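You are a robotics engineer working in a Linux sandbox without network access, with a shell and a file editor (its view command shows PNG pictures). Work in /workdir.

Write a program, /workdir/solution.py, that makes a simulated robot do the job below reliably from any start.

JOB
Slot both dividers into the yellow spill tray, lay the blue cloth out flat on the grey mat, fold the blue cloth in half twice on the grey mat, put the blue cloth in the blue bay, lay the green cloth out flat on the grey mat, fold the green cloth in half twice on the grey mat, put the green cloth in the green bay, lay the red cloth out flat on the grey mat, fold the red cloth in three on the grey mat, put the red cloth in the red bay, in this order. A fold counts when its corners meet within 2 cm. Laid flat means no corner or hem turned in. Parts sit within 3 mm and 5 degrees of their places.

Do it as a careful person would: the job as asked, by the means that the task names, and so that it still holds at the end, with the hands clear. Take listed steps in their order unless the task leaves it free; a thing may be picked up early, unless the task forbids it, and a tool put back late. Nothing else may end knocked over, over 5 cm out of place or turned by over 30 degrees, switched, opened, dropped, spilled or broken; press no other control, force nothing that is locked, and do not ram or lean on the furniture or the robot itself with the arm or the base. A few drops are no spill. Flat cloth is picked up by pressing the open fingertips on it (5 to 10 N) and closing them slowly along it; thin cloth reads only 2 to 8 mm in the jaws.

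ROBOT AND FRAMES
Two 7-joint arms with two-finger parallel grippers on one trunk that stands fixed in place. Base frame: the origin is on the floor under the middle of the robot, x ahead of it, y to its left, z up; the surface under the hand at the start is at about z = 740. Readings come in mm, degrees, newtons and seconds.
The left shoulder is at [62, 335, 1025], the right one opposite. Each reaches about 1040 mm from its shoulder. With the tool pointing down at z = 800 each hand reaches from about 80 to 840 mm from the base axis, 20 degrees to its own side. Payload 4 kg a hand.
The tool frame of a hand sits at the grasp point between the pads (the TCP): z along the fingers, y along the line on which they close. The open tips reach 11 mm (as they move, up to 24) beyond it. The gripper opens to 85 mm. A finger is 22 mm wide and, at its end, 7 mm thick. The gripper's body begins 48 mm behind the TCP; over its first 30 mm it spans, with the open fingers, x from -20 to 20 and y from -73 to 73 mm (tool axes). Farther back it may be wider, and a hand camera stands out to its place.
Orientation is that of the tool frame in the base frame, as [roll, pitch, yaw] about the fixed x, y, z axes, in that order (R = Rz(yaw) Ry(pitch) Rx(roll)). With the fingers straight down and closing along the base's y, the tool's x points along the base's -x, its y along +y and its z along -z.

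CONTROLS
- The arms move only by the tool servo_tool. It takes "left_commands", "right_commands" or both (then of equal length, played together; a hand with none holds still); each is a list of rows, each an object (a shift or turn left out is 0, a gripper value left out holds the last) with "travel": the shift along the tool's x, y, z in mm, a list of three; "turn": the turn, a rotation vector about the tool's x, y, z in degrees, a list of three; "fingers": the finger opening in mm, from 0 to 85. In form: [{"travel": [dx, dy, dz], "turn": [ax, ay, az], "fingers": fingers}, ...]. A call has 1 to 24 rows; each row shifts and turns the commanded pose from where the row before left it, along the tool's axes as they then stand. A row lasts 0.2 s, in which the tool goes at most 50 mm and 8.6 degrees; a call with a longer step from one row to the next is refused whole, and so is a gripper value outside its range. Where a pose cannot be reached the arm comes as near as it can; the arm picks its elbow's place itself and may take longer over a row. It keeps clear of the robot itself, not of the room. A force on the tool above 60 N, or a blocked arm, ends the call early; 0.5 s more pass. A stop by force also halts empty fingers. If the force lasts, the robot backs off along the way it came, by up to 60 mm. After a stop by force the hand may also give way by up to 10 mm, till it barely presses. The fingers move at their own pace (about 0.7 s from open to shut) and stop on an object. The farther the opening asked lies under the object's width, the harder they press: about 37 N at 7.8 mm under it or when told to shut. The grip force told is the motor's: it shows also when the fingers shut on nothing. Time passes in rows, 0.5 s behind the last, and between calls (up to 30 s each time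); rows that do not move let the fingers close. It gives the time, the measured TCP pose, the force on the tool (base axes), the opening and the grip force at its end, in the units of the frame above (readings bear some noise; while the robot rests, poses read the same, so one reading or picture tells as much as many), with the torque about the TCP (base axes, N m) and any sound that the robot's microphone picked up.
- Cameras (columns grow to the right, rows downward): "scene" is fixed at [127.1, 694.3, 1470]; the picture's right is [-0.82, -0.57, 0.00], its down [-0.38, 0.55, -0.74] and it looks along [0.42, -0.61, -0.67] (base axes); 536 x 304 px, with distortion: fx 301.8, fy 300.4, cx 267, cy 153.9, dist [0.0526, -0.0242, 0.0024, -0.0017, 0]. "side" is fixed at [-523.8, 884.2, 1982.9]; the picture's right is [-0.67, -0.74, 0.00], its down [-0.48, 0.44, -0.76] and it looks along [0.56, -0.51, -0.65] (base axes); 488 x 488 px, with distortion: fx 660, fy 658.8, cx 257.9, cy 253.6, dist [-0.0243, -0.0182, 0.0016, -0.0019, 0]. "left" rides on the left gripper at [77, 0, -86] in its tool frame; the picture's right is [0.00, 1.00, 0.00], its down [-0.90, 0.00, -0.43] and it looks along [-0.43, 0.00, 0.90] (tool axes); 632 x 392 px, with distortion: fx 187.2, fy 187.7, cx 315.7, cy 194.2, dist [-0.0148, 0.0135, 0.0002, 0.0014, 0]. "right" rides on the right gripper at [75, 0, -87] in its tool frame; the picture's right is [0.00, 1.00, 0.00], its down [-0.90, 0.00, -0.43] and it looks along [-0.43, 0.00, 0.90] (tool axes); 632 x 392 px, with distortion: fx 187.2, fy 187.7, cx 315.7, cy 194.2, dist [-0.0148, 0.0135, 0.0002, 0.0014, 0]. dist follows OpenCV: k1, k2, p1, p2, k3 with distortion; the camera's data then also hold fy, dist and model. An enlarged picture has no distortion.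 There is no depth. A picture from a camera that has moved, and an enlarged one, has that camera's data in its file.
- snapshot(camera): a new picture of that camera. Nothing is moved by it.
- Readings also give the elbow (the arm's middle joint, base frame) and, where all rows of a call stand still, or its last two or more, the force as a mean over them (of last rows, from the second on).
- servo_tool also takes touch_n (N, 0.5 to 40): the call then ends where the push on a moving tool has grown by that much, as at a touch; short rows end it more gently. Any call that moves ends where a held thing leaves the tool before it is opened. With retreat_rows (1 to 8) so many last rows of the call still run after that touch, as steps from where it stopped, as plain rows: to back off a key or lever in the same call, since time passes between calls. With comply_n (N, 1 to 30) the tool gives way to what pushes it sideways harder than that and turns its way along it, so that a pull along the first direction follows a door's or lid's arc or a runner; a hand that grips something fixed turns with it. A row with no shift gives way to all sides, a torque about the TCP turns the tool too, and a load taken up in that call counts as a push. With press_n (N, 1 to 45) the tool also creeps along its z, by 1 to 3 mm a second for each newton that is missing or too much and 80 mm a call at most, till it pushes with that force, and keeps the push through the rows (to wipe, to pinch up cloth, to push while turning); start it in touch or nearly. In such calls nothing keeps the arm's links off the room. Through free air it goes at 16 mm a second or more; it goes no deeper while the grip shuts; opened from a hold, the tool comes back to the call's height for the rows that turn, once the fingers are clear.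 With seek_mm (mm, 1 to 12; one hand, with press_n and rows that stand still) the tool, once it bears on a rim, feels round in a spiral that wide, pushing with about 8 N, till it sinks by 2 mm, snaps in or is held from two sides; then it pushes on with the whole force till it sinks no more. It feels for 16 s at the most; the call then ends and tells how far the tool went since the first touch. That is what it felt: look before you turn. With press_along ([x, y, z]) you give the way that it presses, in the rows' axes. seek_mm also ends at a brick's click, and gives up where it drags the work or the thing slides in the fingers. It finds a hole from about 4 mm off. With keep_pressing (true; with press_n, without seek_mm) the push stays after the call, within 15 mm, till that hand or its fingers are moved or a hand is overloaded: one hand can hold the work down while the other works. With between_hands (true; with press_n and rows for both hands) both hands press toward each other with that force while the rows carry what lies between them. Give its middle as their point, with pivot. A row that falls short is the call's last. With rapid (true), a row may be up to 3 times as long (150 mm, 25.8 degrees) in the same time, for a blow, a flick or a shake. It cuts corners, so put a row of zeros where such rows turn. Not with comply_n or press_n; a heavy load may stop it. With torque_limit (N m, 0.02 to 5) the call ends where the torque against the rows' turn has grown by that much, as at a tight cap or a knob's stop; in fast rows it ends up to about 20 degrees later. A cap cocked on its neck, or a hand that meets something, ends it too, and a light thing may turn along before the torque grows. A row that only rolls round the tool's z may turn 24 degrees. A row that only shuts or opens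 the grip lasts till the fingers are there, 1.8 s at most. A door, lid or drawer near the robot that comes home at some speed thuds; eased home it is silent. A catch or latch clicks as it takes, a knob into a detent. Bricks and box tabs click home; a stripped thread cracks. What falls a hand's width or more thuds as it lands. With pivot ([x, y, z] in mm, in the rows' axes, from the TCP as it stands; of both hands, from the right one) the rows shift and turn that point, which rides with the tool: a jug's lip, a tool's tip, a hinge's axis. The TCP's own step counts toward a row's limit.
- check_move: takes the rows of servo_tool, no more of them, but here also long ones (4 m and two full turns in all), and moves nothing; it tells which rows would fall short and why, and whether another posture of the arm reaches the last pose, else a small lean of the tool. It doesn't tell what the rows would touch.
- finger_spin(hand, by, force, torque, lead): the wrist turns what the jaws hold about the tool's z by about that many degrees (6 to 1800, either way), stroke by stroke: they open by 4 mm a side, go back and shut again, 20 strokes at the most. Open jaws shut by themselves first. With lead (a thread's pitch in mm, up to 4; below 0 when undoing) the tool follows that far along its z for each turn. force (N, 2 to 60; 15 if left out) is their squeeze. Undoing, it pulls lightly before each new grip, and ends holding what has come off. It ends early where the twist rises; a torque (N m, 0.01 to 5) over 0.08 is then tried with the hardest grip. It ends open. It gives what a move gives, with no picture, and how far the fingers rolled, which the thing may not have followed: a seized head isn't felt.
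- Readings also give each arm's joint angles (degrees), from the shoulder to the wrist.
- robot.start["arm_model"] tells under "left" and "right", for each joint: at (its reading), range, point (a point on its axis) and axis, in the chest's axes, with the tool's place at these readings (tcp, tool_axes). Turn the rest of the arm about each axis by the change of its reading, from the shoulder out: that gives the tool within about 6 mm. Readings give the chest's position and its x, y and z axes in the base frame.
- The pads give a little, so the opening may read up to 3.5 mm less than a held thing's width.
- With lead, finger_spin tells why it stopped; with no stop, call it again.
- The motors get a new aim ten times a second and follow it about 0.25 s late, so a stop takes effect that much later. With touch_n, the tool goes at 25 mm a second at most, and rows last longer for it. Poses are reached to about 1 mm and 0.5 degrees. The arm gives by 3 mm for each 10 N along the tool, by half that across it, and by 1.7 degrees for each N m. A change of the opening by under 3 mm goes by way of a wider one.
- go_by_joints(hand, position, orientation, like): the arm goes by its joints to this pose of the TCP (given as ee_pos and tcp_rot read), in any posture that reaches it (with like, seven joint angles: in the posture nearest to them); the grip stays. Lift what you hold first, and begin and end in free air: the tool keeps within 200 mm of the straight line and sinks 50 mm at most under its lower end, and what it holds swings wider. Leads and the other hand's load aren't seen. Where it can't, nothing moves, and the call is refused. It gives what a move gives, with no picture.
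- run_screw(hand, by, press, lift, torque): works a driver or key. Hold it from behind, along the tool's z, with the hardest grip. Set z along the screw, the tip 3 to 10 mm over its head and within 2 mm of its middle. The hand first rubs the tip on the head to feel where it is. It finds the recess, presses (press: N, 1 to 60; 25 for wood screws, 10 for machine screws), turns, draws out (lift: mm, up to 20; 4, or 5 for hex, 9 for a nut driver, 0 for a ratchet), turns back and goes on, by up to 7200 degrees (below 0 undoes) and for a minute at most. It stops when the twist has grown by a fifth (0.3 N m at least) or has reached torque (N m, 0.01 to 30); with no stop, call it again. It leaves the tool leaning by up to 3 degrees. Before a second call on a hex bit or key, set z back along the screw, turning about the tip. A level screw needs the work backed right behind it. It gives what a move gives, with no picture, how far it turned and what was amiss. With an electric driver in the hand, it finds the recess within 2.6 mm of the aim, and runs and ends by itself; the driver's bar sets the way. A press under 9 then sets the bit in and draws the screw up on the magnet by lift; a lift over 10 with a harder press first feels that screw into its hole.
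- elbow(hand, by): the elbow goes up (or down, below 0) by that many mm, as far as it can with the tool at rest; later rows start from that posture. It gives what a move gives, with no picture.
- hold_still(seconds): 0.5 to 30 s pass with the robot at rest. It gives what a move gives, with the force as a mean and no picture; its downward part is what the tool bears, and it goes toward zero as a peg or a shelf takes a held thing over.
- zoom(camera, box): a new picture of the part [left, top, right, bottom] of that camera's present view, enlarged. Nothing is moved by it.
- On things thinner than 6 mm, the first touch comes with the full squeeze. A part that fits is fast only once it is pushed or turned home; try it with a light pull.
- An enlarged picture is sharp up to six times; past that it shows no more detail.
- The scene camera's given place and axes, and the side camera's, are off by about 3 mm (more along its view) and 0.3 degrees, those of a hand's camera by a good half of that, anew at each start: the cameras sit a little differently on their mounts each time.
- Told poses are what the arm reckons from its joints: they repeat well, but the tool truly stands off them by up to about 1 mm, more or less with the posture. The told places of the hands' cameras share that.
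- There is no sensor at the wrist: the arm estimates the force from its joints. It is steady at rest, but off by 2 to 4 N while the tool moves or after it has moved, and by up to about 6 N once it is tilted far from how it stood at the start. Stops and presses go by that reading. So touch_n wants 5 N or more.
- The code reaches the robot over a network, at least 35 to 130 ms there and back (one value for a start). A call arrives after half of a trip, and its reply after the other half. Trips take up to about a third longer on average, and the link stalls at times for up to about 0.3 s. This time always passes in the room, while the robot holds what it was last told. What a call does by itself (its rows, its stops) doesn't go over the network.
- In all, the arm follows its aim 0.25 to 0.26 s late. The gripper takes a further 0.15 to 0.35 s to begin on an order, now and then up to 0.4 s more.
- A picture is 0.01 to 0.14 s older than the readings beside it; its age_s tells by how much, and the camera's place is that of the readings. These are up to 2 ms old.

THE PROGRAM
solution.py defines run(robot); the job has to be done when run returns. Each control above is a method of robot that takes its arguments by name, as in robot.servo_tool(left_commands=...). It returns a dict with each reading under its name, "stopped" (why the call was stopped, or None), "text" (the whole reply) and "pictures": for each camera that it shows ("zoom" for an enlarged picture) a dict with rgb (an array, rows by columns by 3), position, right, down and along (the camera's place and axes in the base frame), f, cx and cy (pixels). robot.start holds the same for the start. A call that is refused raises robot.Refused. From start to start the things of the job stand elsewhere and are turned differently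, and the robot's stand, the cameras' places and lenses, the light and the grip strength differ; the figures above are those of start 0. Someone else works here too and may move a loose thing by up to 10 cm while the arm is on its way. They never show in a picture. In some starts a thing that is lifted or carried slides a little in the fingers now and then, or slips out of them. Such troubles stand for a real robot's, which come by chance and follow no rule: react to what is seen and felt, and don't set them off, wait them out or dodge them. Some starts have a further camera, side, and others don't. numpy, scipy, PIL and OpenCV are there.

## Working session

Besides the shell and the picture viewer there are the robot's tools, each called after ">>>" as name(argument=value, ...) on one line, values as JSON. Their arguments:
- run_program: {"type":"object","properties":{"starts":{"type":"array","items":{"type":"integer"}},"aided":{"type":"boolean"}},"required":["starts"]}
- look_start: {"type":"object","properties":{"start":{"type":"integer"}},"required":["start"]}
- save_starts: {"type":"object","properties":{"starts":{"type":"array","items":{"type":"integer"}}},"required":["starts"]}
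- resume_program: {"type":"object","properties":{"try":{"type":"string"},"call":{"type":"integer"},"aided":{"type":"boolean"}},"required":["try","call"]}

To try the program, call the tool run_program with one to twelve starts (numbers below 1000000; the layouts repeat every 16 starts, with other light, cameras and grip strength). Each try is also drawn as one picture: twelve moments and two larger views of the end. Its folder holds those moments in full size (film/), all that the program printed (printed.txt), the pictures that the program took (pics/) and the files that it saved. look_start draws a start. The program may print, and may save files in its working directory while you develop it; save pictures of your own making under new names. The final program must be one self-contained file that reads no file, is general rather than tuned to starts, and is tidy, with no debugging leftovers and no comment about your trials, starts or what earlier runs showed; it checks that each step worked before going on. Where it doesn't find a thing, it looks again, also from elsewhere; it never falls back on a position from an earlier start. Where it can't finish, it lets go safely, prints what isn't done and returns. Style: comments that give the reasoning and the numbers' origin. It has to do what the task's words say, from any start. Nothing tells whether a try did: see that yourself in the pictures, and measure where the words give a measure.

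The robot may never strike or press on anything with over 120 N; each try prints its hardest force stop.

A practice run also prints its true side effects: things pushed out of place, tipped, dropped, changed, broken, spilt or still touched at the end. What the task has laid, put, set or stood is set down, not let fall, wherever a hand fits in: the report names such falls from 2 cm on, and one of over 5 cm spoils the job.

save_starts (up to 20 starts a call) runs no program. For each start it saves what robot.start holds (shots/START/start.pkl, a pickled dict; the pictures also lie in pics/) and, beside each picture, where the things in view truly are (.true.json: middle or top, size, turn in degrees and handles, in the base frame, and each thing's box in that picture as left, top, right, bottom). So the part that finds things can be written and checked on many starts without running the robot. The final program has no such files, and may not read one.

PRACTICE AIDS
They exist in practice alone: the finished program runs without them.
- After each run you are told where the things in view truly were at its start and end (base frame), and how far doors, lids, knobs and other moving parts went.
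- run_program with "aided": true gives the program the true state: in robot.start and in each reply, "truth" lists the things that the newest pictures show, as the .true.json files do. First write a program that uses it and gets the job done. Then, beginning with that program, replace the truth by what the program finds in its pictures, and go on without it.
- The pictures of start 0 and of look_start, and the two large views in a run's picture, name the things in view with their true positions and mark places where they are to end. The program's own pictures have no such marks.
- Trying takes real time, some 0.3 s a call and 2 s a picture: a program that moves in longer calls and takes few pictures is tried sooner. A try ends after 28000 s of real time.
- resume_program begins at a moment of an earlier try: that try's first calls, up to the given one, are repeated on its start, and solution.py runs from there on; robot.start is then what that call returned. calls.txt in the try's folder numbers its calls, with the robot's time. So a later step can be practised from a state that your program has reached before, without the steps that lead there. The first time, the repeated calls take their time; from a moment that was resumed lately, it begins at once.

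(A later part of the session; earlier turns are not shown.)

```bash
cd /workdir && sed -n 222,262p dev/d_cloth.py; cat dev/b_cloth_see.py
```

```text
        """Lift the cloth by two grips, the first at a corner and the second some `spacing` mm away along the
        cloth, and trail it onto the mat. `hem` is the length of the hem if they are at its ends and it lies straight.
        The cloth is turned over by this, so that the pinched hem ends on top."""
        choices, chord = [], grips[1].point - grips[0].point
        inward = normal(unit(chord)) * (1 if normal(chord) @ (grips[0].inward + grips[1].inward) > 0 else -1)
        crosswise = spacing > self.size.max()
        for (ahead, cost), order, turns in itertools.product(((X, 0), (-X, 8), (-Y, -4)), (HANDS, HANDS[::-1]), (0, 1)):
            swing = wrap(heading(ahead) - heading(inward))
            swing -= turns * 360 * np.sign(swing)
            # The mat is longer along y, and so the cloth is to lie.
            wide, deep = self.size[::-1] if ahead[0] else self.size
            if abs(swing) > 190 or (hem and hem != wide) or (crosswise and ahead[1]):
                continue
            onward = turn_about(UP, swing)[:2, :2] @ unit(chord)
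            middle = self.mat + 40 * crosswise * Y - max(wide - 28 - spacing, 0) * (not hem) / 2 * onward
            deep = norm(self.size) / 2 + 25 if crosswise else deep
            hang = (deep if hem or crosswise else np.hypot(self.size.max(), self.size.max() - spacing)) - 25
            start = middle - (deep / 2 + (55 if ahead[0] > 0 else 25 if ahead[0] else 110)) * ahead
            jobs, centre = {}, grips[0].point + chord / 2
            for h, grip, side in zip(order, grips, (-0.5, 0.5)):
                turn = swing + wrap(heading(inward) - heading(grip.inward)) * (not crosswise)
                line, end = side * spacing * onward, middle + deep / 2 * ahead
                # Half way to the mat, the hem has made half of its swing.
                jobs[h] = grip, [(grip.point, 140, 0), ((centre + start) / 2 + turn_about(UP, swing / 2)[:2, :2] @ (side * chord), hang + 30, turn / 2),
                                 (start + side * norm(chord) * onward, hang + 30, turn), (start + line + 20 * ahead, hang - 5, turn),
                                 (end + line - 100 * ahead, 50, turn), (end + line - 60 * ahead, 20, turn)
                                 ] + self.landing(end + line, ahead, turn, 1, P['lay_slant'])[:1 if crosswise else None]
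                grip.slant_cost = 0.15
            choices.append((0.1 * abs(swing) + cost, jobs, (ahead, onward)))
        plan = self.plan(choices)
        if plan and self.pinch(plan[0]):
            jobs, (self.ahead, onward) = plan
            self.carry(jobs, 42, 1, 4)
            if not hem:
                more = self.stretch(jobs, min(spacing + 110, norm(self.size))) - spacing
                # The hand on the tray's side keeps clear of it.
                shift = max(more - 30, 0) / 2 * Y * abs(onward[1])
                jobs = {h: (grip, [(pos + vec(side * more * onward + shift, 0), rot) for pos, rot in poses])
                        for side, (h, (grip, poses)) in zip((-0.5, 0.5), jobs.items())}
            self.carry(jobs, 42, 4, 8)
            self.withdraw(jobs, 36) if crosswise else self.set_down(jobs)


# ---------------------------------------------------------------- seeing cloth

def tints(rgb):
    """Log colour ratios red/green and blue/green, with the cast of the white and grey surfaces taken out."""
    logs = np.log(cv2.GaussianBlur(rgb.astype(np.float32), (0, 0), 0.7) + 6)
    ratios = np.stack([logs[..., 0] - logs[..., 1], logs[..., 2] - logs[..., 1]], -1)
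    plain = (np.abs(ratios) < 0.3).all(-1) & (rgb[..., 1] > 60) & (rgb.max(-1) < 250)
    return ratios - (np.median(ratios[plain], axis=0) if plain.sum() > 100 else 0)


def colour_strength(rgb, colour):
    """How strongly each pixel shows the colour: near 0 on table and mat, near 1 on the thing."""
    red, blue = np.moveaxis(tints(rgb), -1, 0)
    if colour == 'blue':
        return np.minimum((blue - red) / 1.1, np.minimum(-red / 0.45, blue / 0.25))
    if colour == 'green':
        return np.minimum(-red / 0.6, -blue / 0.35)
    if colour == 'red':
        return np.minimum(red / 0.85, (red + 2 * blue) / 0.6)
    return np.minimum(-blue / 0.8, (red + 0.3) / 0.3) * (red < -blue)


def resample(points, spacing):
    closed = np.vstack([points, points[:1]])
    run = vec(0, np.cumsum(np.linalg.norm(np.diff(closed, axis=0), axis=1)))
    at = np.linspace(0, run[-1], max(int(run[-1] / spacing), 8), endpoint=False)
    return np.stack([np.interp(at, run, closed[:, k]) for k in (0, 1)], -1)


def fit_line(points):
    """Middle, direction (first point to last) and greatest deviation of the best line."""
    middle = points.mean(0)
    direction = np.linalg.svd(points - middle, full_matrices=False)[2][0]
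    direction = direction * np.sign(direction @ (points[-1] - points[0]) + 1e-9)
    return middle, direction, np.abs((points - middle) @ normal(direction)).max()


def crossing(p, u, q, v):
    return p + u * ((q - p) @ normal(v)) / (u @ normal(v) + 1e-12)


class Shape:
    """A cloth's outline on the table: points 1 mm apart, counter-clockwise seen from above."""

    def __init__(self, plan, mask, mat):
        self.plan, self.mask = plan, mask
        contour = max(cv2.findContours(mask.astype(np.uint8), cv2.RETR_EXTERNAL, cv2.CHAIN_APPROX_NONE)[0], key=len)
        points = ndimage.gaussian_filter1d(plan.to_mm(contour[:, 0]), 1.2, axis=0, mode='wrap')
        area = cv2.contourArea(points.astype(np.float32), True)
        self.outline = resample(points if area > 0 else points[::-1], 1.)
        self.area = abs(area)
        self.centre = plan.xy[mask].mean(0)
        tangent = np.roll(self.outline, -6, 0) - np.roll(self.outline, 6, 0)
        self.inward = np.stack([-tangent[:, 1], tangent[:, 0]], -1) / (np.linalg.norm(tangent, axis=1)[:, None] + 1e-9)
        self.shadow = self._shadow(mat)
        self.whole = plan.seen[ndimage.binary_dilation(mask, iterations=3)].all()
        self.corners = self._corners()
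        self.quad = self._quad()
        self.sides = np.linalg.norm(np.roll(self.quad, -1, 0) - self.quad, axis=1)
        self.missing = np.linalg.norm(self.outline - self.quad[:, None], axis=2).min(1)

    def brightness(self, grid):
        return sample(self.plan.pic, np.dstack([grid, np.full(grid.shape[:2], self.plan.z)]))[0].astype(float).sum(-1) + 1

    def _shadow(self, mat):
        """How much darker the ground is just beside the outline than 15 mm out. A single layer
        lying flat casts next to no shadow; a fold stands some mm high and does."""
        off_mat = (np.abs(self.plan.xy - mat[:2]) - MAT / 2).max(-1)
        grey = self.plan.rgb.astype(float).sum(-1) + 1
        free = self.plan.seen & (ndimage.distance_transform_edt(~self.mask) * self.plan.cell > 12)
        inside, outside = (grey[free & (np.abs(off_mat - d) < 4)] for d in (-9, 9))
        darker = np.median(inside) / np.median(outside) if min(len(inside), len(outside)) > 200 else 1.
        grid = self.outline[:, None] - vec(2.5, 3.5, 4.5, 14, 16, 18)[:, None] * self.inward[:, None]
        off_mat = (np.abs(grid - mat[:2]) - MAT / 2).max(-1)
        grey = self.brightness(grid) / np.where(off_mat < 0, darker, 1)
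        shadow = 1 - grey[:, :3].mean(1) / np.median(grey[:, 3:], axis=1)
        # At the mat's border the ground's own brightness is in doubt.
        shadow[(np.abs(off_mat[:, [1, 4]]) < 4).any(1)] = 0.04
        return ndimage.median_filter(shadow, 21, mode='wrap')

    def span(self, index, start, end):
        return np.arange(index + start, index + end, np.sign(end - start)) % len(self.outline)

    def bend(self, reach):
        before, after = self.outline - np.roll(self.outline, reach, 0), np.roll(self.outline, -reach, 0) - self.outline
        return np.degrees(np.arctan2(before[:, 0] * after[:, 1] - before[:, 1] * after[:, 0], (before * after).sum(1)))

    def _corners(self):
        """The outline's convex corners. The cloth's own are sharp right angles that cast no shadow;
        where a fold meets a hem, one side has a shadow or the angle is another."""
        bend = self.bend(8)
        turning = bend + self.bend(4)
        found = []
        for i in np.flatnonzero((turning == ndimage.maximum_filter1d(turning, 21, mode='wrap')) & (bend > 28)):
            (p, u, _), (q, v, _) = (fit_line(self.outline[self.span(i, 3 * w, 22 * w)]) for w in (-1, 1))
            tip = crossing(p, u, q, v)
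            if norm(tip - self.outline[i]) > 12:
                tip = self.outline[i]
            angle = np.degrees(np.arccos(np.clip(u @ v, -1, 1)))
            blunt = np.linalg.norm(self.outline[self.span(i, -6, 7)] - tip, axis=1).min()
            shadow = max(self.shadow[(i + 17 * w) % len(bend)] for w in (-1, 1))
            hems = {}
            for w in (-1, 1):
                way = self.span(i, 12 * w, 330 * w)
                ends = (np.abs(bend[way]) > 24) | (self.shadow[way] > 0.16)
                hems[w] = 12 + int(np.argmax(ends) if ends.any() else len(way))
            doubt = max(abs(angle - 91) / 12, shadow / 0.1, blunt / 2.5, 22 / min(hems.values()))
            found.append(dict(index=i, tip=tip, sides={-1: u, 1: v}, angle=angle, hems=hems, doubt=doubt))
        return found

    def straights(self):
        """The nearly straight stretches of the outline, as (first index, length, the inner angles at both ends)."""
        count, found = len(self.outline), []
        for start, end in itertools.permutations([c['index'] for c in self.corners], 2):
            length = (end - start) % count
            if 130 < length < count / 2:
                _, direction, bow = fit_line(self.outline[self.span(start, 12, length - 12)])
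                beyond = (self.outline[(start - 45) % count] - self.outline[start], self.outline[(end + 45) % count] - self.outline[end])
                if bow < 9 and norm(self.outline[end] - self.outline[start]) > length - 14:
                    found.append((start, length, [abs(wrap(heading(v) - heading(w * direction))) for v, w in zip(beyond, (1, -1))]))
        return found

    def _quad(self):
        """The four-sided figure that the middle parts of the outline's sides span, counter-clockwise."""
        quad = cv2.boxPoints(cv2.minAreaRect(self.outline.astype(np.float32))).astype(float)
        quad = quad if cv2.contourArea(quad.astype(np.float32), True) > 0 else quad[::-1]
        lines = []
        for a, b in zip(quad, np.roll(quad, -1, 0)):
            run, depth = (self.outline - a) @ unit(b - a) / norm(b - a), (self.outline - a) @ normal(unit(b - a))
            points = self.outline[(np.abs(run - 0.5) < 0.38) & (depth < 30) & (self.inward @ normal(unit(b - a)) > 0.7)]
            if len(points) < 20:
                return quad
            line = cv2.fitLine(points.astype(np.float32), cv2.DIST_HUBER, 1., 0.01, 0.01)[:, 0].astype(float)
            lines.append((line[2:], line[:2]))
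        return np.array([crossing(*lines[k - 1], *lines[k]) for k in range(4)])

    def edge(self, direction):
        """The quad's corners, beginning with the two of the side that faces this way."""
        return np.roll(self.quad, -int(np.argmax((self.quad + np.roll(self.quad, -1, 0)) @ direction)), 0)

    def middle_of_edge(self, direction):
        """The middle of the outline's side that faces this way, and its counter-clockwise direction."""
        a, b = self.edge(direction)[:2]
        middle, e = (a + b) / 2, unit(b - a)
        run, depth = (self.outline - middle) @ e, (self.outline - middle) @ normal(e)
        near = (np.abs(run) < 38) & (np.abs(depth) < 30)
        return middle + normal(e) * (np.median(depth[near]) if near.any() else 0), e

    def extent(self, direction):
        """How far the outline spans along the side that faces this way, and square to it."""
        a, b = self.edge(direction)[:2]
        return np.ptp(self.outline @ np.column_stack([unit(b - a), normal(unit(b - a))]), axis=0)


def find_cloth(pic, colour, centre, mat, keep_out=None):
    """The largest patch of the colour round the centre, or None. keep_out masks places by their xy."""
    plan = Plan(pic, centre[:2] - 300, centre[:2] + 300, centre[2], 0.5)
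    mask = (plan.map(colour_strength(pic['rgb'], colour)) > 0.42) & plan.seen
    if keep_out is not None:
        mask &= ~keep_out(plan.xy)
    mask = cv2.morphologyEx(mask.astype(np.uint8), cv2.MORPH_CLOSE, np.ones((5, 5)))
    labels, count = ndimage.label(ndimage.binary_fill_holes(mask))
    if not count:
        return None
    sizes = np.bincount(labels.ravel())[1:] * plan.cell ** 2
    # Even a tight heap covers a tenth of the cloth's area.
    return Shape(plan, labels == sizes.argmax() + 1, mat) if sizes.max() > 3000 else None
```

```bash
cd /workdir && cat dev/c_room.py dev/xroom.py dev/x18.py dev/x16.py dev/x26.py dev/b.sh dev/xlib.py dev/dbg.py
```

```text
# ---------------------------------------------------------------- the workplace

class Room:
    """Where the mat, the tray and its bays are, and how the hands go about above them."""

    def __init__(self, rig):
        self.rig = rig
        self.mat = self.tray = None
        self.labels = {}

    # -- going about

    def park(self, hand):
        """Beside the mat, out of the other hand's way and view."""
        middle = 0 if self.mat is None else self.mat[1]
        return vec(420, middle + (340 if hand == 'left' else -380), TABLE + 220), hand_down(0)

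    def travel(self, poses, fingers=None):
        """Go to the poses through free air; a hand with none is parked."""
        rig = self.rig
        poses = {h: poses.get(h) or self.park(h) for h in HANDS}
        ways = {h: [pose] for h, pose in poses.items()}
        # From a straight or overturned wrist, the elbow would swing far out on the way.
        for h in HANDS:
            if rig.reply[h + '_joint angles'][5] < 8:
                rig.move({h: (vec(rig.pos(h)[:2], max(rig.pos(h)[2], TABLE + 180)), None)})
                rig.reset_posture(h, *self.park(h))
        # Hands that are close together part before they turn, and turn before they come together.
        for end in ({h: (rig.pos(h), rig.rot(h)) for h in HANDS}, poses):
            between = (end['left'][0] - end['right'][0])[:2]
            if norm(between) < 200:
                for h, side in zip(HANDS, (1, -1)):
                    pos, rot = end[h]
                    places = [pos + vec(side * (a * unit(between) + b * Y), 20) for a, b in ((50, 50), (25, 70), (0, 70), (0, 0))]
                    ways[h].insert(-1, (next((p for p in places if rig.reaches(h, p, rot)), pos), rot))
        return rig.move(ways, fingers=fingers)

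    def present(self, hand, pose):
        """Bring the hand's camera to a view. The elbows wander as the arms work, and are put back up here."""
        poses = {h: pose if h == hand else self.park(h) for h in HANDS}
        self.travel(poses)
        for h in HANDS:
            if abs(self.rig.reply[h + '_joint angles'][2]) > 25:
                self.rig.reset_posture(h, *poses[h])

    def approach(self, poses, fingers):
        """Come down on the poses from above. Tells whether the hands got there."""
        rig = self.rig
        self.travel({h: (vec(pos[:2], max(pos[2], TABLE + 96)), rot) for h, (pos, rot) in poses.items()}, fingers)
        if any(norm((rig.pos(h) - pos)[:2]) > 8 for h, (pos, _) in poses.items()):
            return False
        rig.move(poses)
        return all(norm((rig.pos(h) - pos)[:2]) < 8 for h, (pos, _) in poses.items())

    # -- looking about

    def search(self, spot, near):
        """What spot(picture) finds in the wide views over the table, beginning at `near`; one by one."""
        views = [vec(x, y) for x in (420, 600, 790) for y in (-250, 230)]
        for point in [vec(near)] + sorted(views, key=lambda p: norm(p - near)):
            hand = 'left' if point[1] > -60 else 'right'
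            try:
                self.present(hand, self.rig.view_pose(hand, vec(point, TABLE), 450, 0))
            except Trouble:
                continue
            found = spot(self.rig.wide_view(hand))
            if found is not None:
                yield found

    def view_mat(self, place, side):
        self.present('left', self.rig.view_pose('left', vec(place[:2], MAT_TOP), 400, side))
        return spot_mat(self.rig.close_up('left', ring(place, 215, MAT_TOP)))

    def find_mat(self):
        """Two opposite views give the mat's true place, and so the error of the camera that is to measure the cloths."""
        rig = self.rig
        for place in self.search(spot_mat, vec(self.tray[0], self.tray[1] + TRAY[1])):
            first, second = (self.view_mat(place, rig.outward('left', place) + side) for side in (-90, 90))
            if first is not None and second is not None and norm(first - second) < 20:
                self.mat = (first + second)[:2] / 2
                rig.trim['left'] = rig.rot('left').T @ (vec(self.mat, MAT_TOP) - second)
                return
        raise Trouble('the mat is not to be seen')

    def view_tray(self, place, side):
        """A picture of the whole tray from above, and the tray's place by it (None if it isn't there)."""
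        rig = self.rig
        self.present('right', rig.view_pose('right', vec(place[:2], RIM), 360, side))
        pic = rig.close_up('right', block(place, vec(TRAY + 24, 0), RIM))
        guess = spot_tray(pic)
        place, share = fit_tray(pic, place if guess is None else guess)
        return pic, place[:3] if share > 0.7 else None

    def find_tray(self):
        """The camera sits a mm or two off its told place, which cancels between two opposite views.
        Returns the last picture and the tray's place as that shows it."""
        known = [] if self.tray is None else [self.tray]
        for place in itertools.chain(known, self.search(spot_tray, known[0][:2] if known else vec(450, -250))):
            first = self.view_tray(place, -90)[1]
            if first is not None:
                pic, second = self.view_tray(first, 90)
                if second is not None and norm(first - second) < 12:
                    self.tray = (first + second) / 2
                    return pic, second
        raise Trouble('the tray is not to be seen')

    def read_labels(self, pic, seen):
        """Each bay has a label of its colour in its middle."""
        plan = Plan(pic, seen[:2] - TRAY / 2, seen[:2] + TRAY / 2, FLOOR, 1.)
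        for colour in CLOTHS:
            points = largest_patch(plan, ndimage.binary_fill_holes(plan.map(colour_strength(pic['rgb'], colour)) > 0.42), 1000)
            if points is None:
                raise Trouble('the %s bay is not to be seen' % colour)
            self.labels[colour] = (points.mean(0) - seen[:2]) @ turn_about(UP, seen[2])[:2, :2]

    def in_tray(self, offset, tray=None):
        tray = self.tray if tray is None else tray
        return tray[:2] + turn_about(UP, tray[2])[:2, :2] @ offset

    def over_tray(self, xy):
        return (np.abs((xy - self.tray[:2]) @ turn_about(UP, self.tray[2])[:2, :2]) < TRAY / 2 + 4).all(-1)

    def survey(self):
        for h in HANDS:
            self.rig.reset_posture(h, *self.park(h))
        self.read_labels(*self.find_tray())
        self.find_mat()
def state(c, shape=None):
    K = tc(c); log('STATE', TRUTH[c + ' cloth']['lies_open'], TRUTH[c + ' cloth']['top_z'], 'edges', np.linalg.norm(K - np.roll(K, 1, 0), axis=1).round(), 'diag', round(norm(K[0] - K[2])), round(norm(K[1] - K[3])), K.astype(int).tolist())
    if shape: log('SEEN', round(shape.area), shape.sides.round(), shape.missing.round(), shape.quad.round().astype(int).tolist(), 'EXT', shape.extent(X).round())
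def op(s):
    TAG[0] = s; log('OP', s)
def make_rig(robot):
    dev_start(robot)
    if robot.start['time_s'] < 0.5: return Rig(robot)
    class S: pass
    s = S(); s.start = pickle.load(open('/workdir/shots/%d/start.pkl' % int(re.findall(r'start(\d+)', os.getcwd())[-1]), 'rb'))
    rig = Rig(s); rig.robot, rig.reply = robot, robot.start
    for f in glob.glob('/workdir/shots/%d/pics/*.true.json' % int(re.findall(r'start(\d+)', os.getcwd())[-1])):
        for t in json.load(open(f))['things']: TRUTH.setdefault(t['name'], t)
    return rig
def variant():
    n = 0
    while True:
        try: os.close(os.open('/tmp/var%d' % n, os.O_CREAT | os.O_EXCL)); return n
        except FileExistsError: n += 1

SIZES = CLOTHS
def hook(cls, name, before=None, after=None):
    f = getattr(cls, name)
    def g(self, *a, **k):
        if before: before(self, *a, **k)
        r = f(self, *a, **k)
        if after: after(self, r, *a, **k)
        return r
    setattr(cls, name, g)
hook(Cloth, 'look', after=lambda s, r, *a, **k: state(s.colour, r))
hook(Cloth, 'plan', after=lambda s, r, *a: log('PLAN', r and [(h, round(np.degrees(np.arccos(min(-p[0][1][2, 2], 1))))) for h, (g, p) in r[0].items()], r and [round(np.degrees(np.arccos(min(-p[-1][1][2, 2], 1)))) for h, (g, p) in r[0].items()]))
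hook(Cloth, 'lay', before=lambda s, g, d, hem: op('lay%d%s%s' % (d, 'W' if hem else '', 'T' if g[0].width == 34 else '')))
hook(Cloth, 'drag_out', before=lambda s, *a: op('single'))
hook(Cloth, 'drape', before=lambda s, ch: op('foldA' if len(ch) > 1 else 'foldB'))
hook(Cloth, 'turn_over', before=lambda s, *a: op('foldC'))
hook(Cloth, 'deliver', before=lambda s, *a: op('stow'))
hook(Cloth, 'seen_in_bay', after=lambda s, r: (state(s.colour, r), log('BAY', (tc(s.colour)[:, :2] - TRUTH[s.colour + ' bay']['top'][:2]).astype(int).tolist(), true('spill tray'))))
hook(Cloth, 'carry', after=lambda s, r, jobs, *a: intool(s.rig, s.colour, list(jobs)))

def peek(rig, name, point=None, radius=150, hands=()):
    """dev pictures: scene zoom round a point, and zooms of the fingertips"""
    old = TAG[0]; TAG[0] = name
    if point is not None:
        cam = SCENE[0]; uv = project(cam, np.vstack([ring(point, radius, point[2] - 40), ring(point, radius * .6, point[2] + 60)]))
        c = (uv.min(0) + uv.max(0)) / 2; hh = max(np.ptp(uv[:, 1]) / 2, np.ptp(uv[:, 0]) / 2 / 1.76); half = vec(hh * 1.76, hh)
        c = np.clip(c, half, vec(cam['rgb'].shape[1::-1]) - half)
        rig.call('zoom', camera='scene', box=np.round(vec(c - half, c + half)).astype(int).tolist())
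    for h in hands:
        p = rig.pos(h) + 20 * rig.rot(h)[:, 2]
        rig.close_up(h, np.array([p + 55 * s * a for s in (1, -1) for a in rig.rot(h).T[:2]]))
    TAG[0] = old
SCENE = [None]
_mk = make_rig
def make_rig(robot):
    rig = _mk(robot)
    st = robot.start if robot.start['time_s'] < 0.5 else pickle.load(open('/workdir/shots/%d/start.pkl' % (int(re.findall(r'start(\d+)', os.getcwd())[-1])), 'rb'))
    SCENE[0] = st['pictures']['scene']
    return rig

def profile(rig, room, point, toward, hand='left', radius=75, elev=22, dist=190, tag='prof'):
    """dev: low view looking along the heading `toward`; fingers below the view"""
    for el in (elev, elev + 8, elev + 16, elev + 24):
        d = vec(np.cos(np.radians(el)) * along(toward), -np.sin(np.radians(el)))
        for up in (0, 10, 20):
            rot = hand_down(toward + 180, 90 - el - 25 + up, toward) if up < 100 else None
            pos = point - dist * d - rot @ rig.mount[hand]['position']
            if rig.reaches(hand, pos, rot) and pos[2] > 775:
                rig.move({hand: [(pos + 80 * UP, rot), (pos, rot)]}, fingers=85)
                old = TAG[0]; TAG[0] = tag
                rig.close_up(hand, np.array([point + s * vec(radius * normal(along(toward)), 15) for s in (1, -1)])); TAG[0] = old
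                rig.move({hand: (pos + 100 * UP, None)})
                return
    log('no profile')
def side_pose(rig, hand, point, toward, el=28, dist=300):
    for e in (el, el + 8, el + 16, el + 24):
        d = vec(np.cos(np.radians(e)) * along(toward), -np.sin(np.radians(e)))
        for up in (5, -5, -15):
            for flip in (0, 180):
                rot = hand_down(toward + flip, 90 - e + (up if flip == 0 else -25 - up), toward)
                pos = point - dist * d - rot @ rig.mount[hand]['position']
                if rig.reaches(hand, pos, rot) and pos[2] > 790: return pos, rot
    raise Trouble('no side pose')
def shot(rig, hand, point, radius, tag):
    old = TAG[0]; TAG[0] = tag
    rig.close_up(hand, np.vstack([ring(point, radius, 741), point + 60 * UP])); TAG[0] = old

CUR = ['blue']
_call2 = Rig.call
def call3(self, control, **kw):
    r = _call2(self, control, **kw)
    if control == 'servo_tool' and CUR[0] and CUR[0] + ' cloth' in TRUTH: log('   K', tc(CUR[0]).astype(int).tolist())
    return r
Rig.call = call3
def profiles(rig, room, s, views, tag):
    """dev: low views of the lying cloth from the left/right"""
    for hand, toward in views:
        pts = s.outline; edge = pts[(pts @ along(toward)).argmin()]
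        point = vec(s.centre + along(toward) * ((edge - s.centre) @ along(toward)), 748)
        try: pose = side_pose(rig, hand, point, toward, el=22, dist=280)
        except Trouble: continue
        room.travel({hand: (pose[0] + 60 * UP, pose[1])}, {hand: 85}); rig.move({hand: pose})
        old = TAG[0]; TAG[0] = tag; r = np.ptp(pts @ normal(along(toward))) / 2 + 8
        rig.close_up(hand, np.array([point + k * vec(r * normal(along(toward)), 15) for k in (1, -1)])); TAG[0] = old
        rig.move({hand: (pose[0] + 100 * UP, None)})
PEEK = ['fold[234]', (1, -5, -2)]
def _pk(s, r, jobs, *a):
    pass
    if re.match(PEEK[0], TAG[0]) and len(a) > 1 and a[1] in PEEK[1]: peek(s.rig, 'ph%d' % a[1], hands=list(jobs))
hook(Cloth, 'carry', after=_pk)
hook(Cloth, 'stretch', after=lambda s, r, jobs, most: log('STRETCH', round(r), round(most), [round(norm(s.rig.force(h))) for h in jobs]))
hook(Cloth, 'pinch', after=lambda s, r, jobs: log('PINCH', [s.rig.gap(h) for h in jobs] if r else 'miss', [round(np.linalg.norm(K0[0][:, :2] - g.point, axis=1).min()) for g, _ in jobs.values()], [int(np.linalg.norm(K0[0][:, :2] - g.point, axis=1).argmin()) for g, _ in jobs.values()]), before=lambda s, jobs: K0.__setitem__(0, tc(s.colour)))
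K0 = [None]; LIMIT = [1e9]
def _lim(s, *a):
    if s.rig.reply['time_s'] > LIMIT[0]: raise Trouble('time')
hook(Cloth, 'offers', before=_lim)
hook(Cloth, 'plan', before=lambda s, *a: K0.append(time.process_time()), after=lambda s, *a: (time.process_time() - K0[-1] > 1) and log('SLOWPLAN', time.process_time() - K0[-1]))

hook(Cloth, 'carry', before=lambda s, jobs, *a: (len(a) == 2 and a[1] in (-4, -1) and a[0] > 20 or a == (25, 7, 11)) and log('REGRIP', [s.rig.gap(h) for h in jobs]))
hook(Cloth, 'work_jaws', after=lambda s, r, jobs, *a: log('GAPS', [s.rig.gap(h) for h in jobs]))
hook(Cloth, 'withdraw', before=lambda s, jobs, *a: log('ENDGAP', [s.rig.gap(h) for h in jobs]))
PEEK[0] = 'none'
def run(robot):
    rig = make_rig(robot); room = Room(rig); CUR[0] = None; n = startno()
    op('survey'); room.survey(); LIMIT[0] = 250
    c = list(CLOTHS)[n % 3]
    op('begin ' + c); C = Cloth(rig, room, c); CUR[0] = c
    try: C.put_away()
    except Trouble as e: log('!! TROUBLE', e)
    room.travel({})
def run(robot):
    rig = make_rig(robot); room = Room(rig); CUR[0] = None
    try:
        op('survey'); room.survey(); log('DIV trim', rig.trim['left'])
        for d in dividers(rig, room): d.slot_in()
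        log('DIV DONE')
    except Trouble as e: log('DIV TROUBLE', e); print(e); return
    for c in CLOTHS:
        if rig.reply['time_s'] > 800: break
        op('begin ' + c); C = Cloth(rig, room, c); CUR[0] = c
        try: C.put_away()
        except Trouble as e: log('!! TROUBLE', e); print(e); break
    room.travel({})
def quick_room(rig, reset=True):
    room = Room(rig); room.mat = vec(TRUTH['grey mat']['top'][:2]); room.tray = vec(room.mat + (30, -350), 0)
    room.labels = {'blue': vec(-85, 67), 'green': vec(85, 67), 'red': vec(0, -83)}
    for h in HANDS * reset: rig.reset_posture(h, *room.park(h))
    return room
def far(s, jobs): return [max(jobs, key=lambda h: s.rig.pos(h)[0])]
hook(Cloth, 'carry', after=lambda s, r, jobs, *a: TAG[0] == 'foldC' and peek(s.rig, 'turned' if a[0] == 25 else 'swept', hands=far(s, jobs)), before=lambda s, jobs, *a: TAG[0] == 'foldC' and a[0] == 8 and peek(s.rig, 'behind', hands=far(s, jobs)))
hook(Cloth, 'iron', after=lambda s, r, jobs, *a: peek(s.rig, 'ironed', hands=far(s, jobs)))
def run(robot):
    rig = make_rig(robot); room = quick_room(rig); CUR[0] = None; n = startno()
    LIMIT[0] = 100
    P['shut'] = (25, 17)[n % 2]
    c = 'blue'
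    op('begin ' + c); C = Cloth(rig, room, c); CUR[0] = c; C.place = vec(TRUTH[c + ' cloth']['centre'][:2])
    try:
        s = C.fold_in_four(C.lay_flat())
        if s: profiles(rig, room, s, [('left', -90)], 'side'); C.deliver(C.slide_in(s)); C.seen_in_bay()
    except Trouble as e: log('!! TROUBLE', e)
cd /workdir; cat dev/a_core.py dev/b_cloth_see.py dev/c_see.py dev/c_room.py dev/e_div.py dev/d_cloth.py dev/dbg.py dev/xlib.py dev/xroom.py dev/xdiv.py dev/$1.py > solution.py; (cd /tmp; python3 -c "exec(open('/workdir/solution.py').read())"); date
def grasp_pose(rig, h, xy, closing, z, prefer=None):
    out = rig.outward(h, xy)
    prefer = out if prefer is None else prefer
    side = prefer + wrap(closing + 90 - prefer, 180)
    for lean in (0, 6, 12, 18, 24, 30):
        rot = hand_down(side, lean, out)
        pos = vec(xy, z) - 24 * rot[:, 2]
        if rig.reaches(h, pos, rot): return pos, rot
    raise Trouble('reach')
def pinch(rig, spec, width=40, force=7, prefer={}, z=741, lean=None):
    G = {h: grasp_pose(rig, h, xy, c, z, prefer.get(h)) for h, (xy, c) in spec.items()}
    if lean:
        G = {h: (p + 24 * r[:, 2] - 24 * (tipped(*lean) @ r)[:, 2] + [0, 0, 11 * np.sin(np.radians(abs(lean[0])))], tipped(*lean) @ r) for h, (p, r) in G.items()}
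    rig.move({h: [(vec(p[:2], max(830, min(rig.pos(h)[2], 880))), r), (p + [0, 0, 2], r)] for h, (p, r) in G.items()}, fingers=width)
    rig.set_fingers(spec, *[width] * 6, press_n=force)
    rig.play({h: [{'fingers': 0., 'travel': [0, 0, .01]}] + [{'travel': [0, 0, .01]}] * 4 for h in spec}, press_n=force)
def look(rig, c, X, half=190, h='left'):
    o = 'right' if h == 'left' else 'left'
    rig.move({h: rig.view_pose(h, X, 400, 0), o: (vec(X[0], X[1] - 280 * (1 if o == 'right' else -1), 930), hand_down(0))}, fingers=85)
    p = rig.close_up(h, ring(X, half, 741)); K = tc(c); log(c, K.tolist(), TRUTH[c + ' cloth']['lies_open'], TRUTH[c + ' cloth']['top_z'], 'edges', np.linalg.norm(K - np.roll(K, 1, 0), axis=1))
    return p
def intool(rig, c, hs):
    K = tc(c)
    log('   corner in tool', *['%s %s' % (h, rig.rot(h).T @ (K[np.argmin(np.linalg.norm(K - rig.pos(h), axis=1))] - rig.pos(h))) for h in hs])
def startno(): return int(re.findall(r'\d+', os.getcwd())[-1])

# ======== DEV ONLY
import pickle, time, os, re, traceback, glob, json
np.set_printoptions(precision=1, suppress=True, linewidth=200)
TRUTH = {}; T0 = time.time(); NPIC = [0]; TAG = ['']
LOG = open('log.txt', 'w')
def log(*a):
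    print('%4.0f' % (time.time() - T0), *a, file=LOG, flush=True)
_call = Rig.call
def call(self, control, **kw):
    r = _call(self, control, **kw)
    self.n = getattr(self, 'n', 0) + 1
    for t in r.get('truth') or []: TRUTH[t['name']] = t
    ex = [l for l in r['text'].split('\n') if not l.startswith(('left_', 'right_', 'chest', 'time_s', 'taken', 'stops so')) and 'joints allow' not in l and 'of its own' not in l and 'hardest press' not in l]
    if control in ('zoom', 'snapshot'):
        pic = list(r['pictures'].values())[0]
        pickle.dump(dict(pic=pic, truth=r.get('truth'), tag=TAG[0], reply={k: v for k, v in self.reply.items() if k not in ('pictures', 'text', 'truth')}), open('p%03d.pkl' % self.n, 'wb'))
        log('#%d' % self.n, control, kw['camera'], TAG[0])
    else:
        hs = [h for h in HANDS if h + '_commands' in kw or kw.get('hand') == h]
        log('#%d' % self.n, 't=%.1f' % r['time_s'], {k: v for k, v in kw.items() if 'commands' not in k and k not in ('position', 'orientation', 'like')} or '', *['%s p=%s F=%s gap=%s q=%s' % (h[0].upper(), self.pos(h), self.force(h), self.gap(h), np.round(r[h + '_joint angles']).astype(int)) for h in hs], ('!! ' + ' | '.join(ex)) if ex else '')
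    return r
Rig.call = call
def dev_start(robot):
    if 'arm_model' not in robot.start:
        log('resumed', list(robot.start))
    for t in robot.start.get('truth') or []: TRUTH[t['name']] = t
    log(os.getcwd())
def tc(c): return np.array(TRUTH[c + ' cloth']['own_corners'], float)
```

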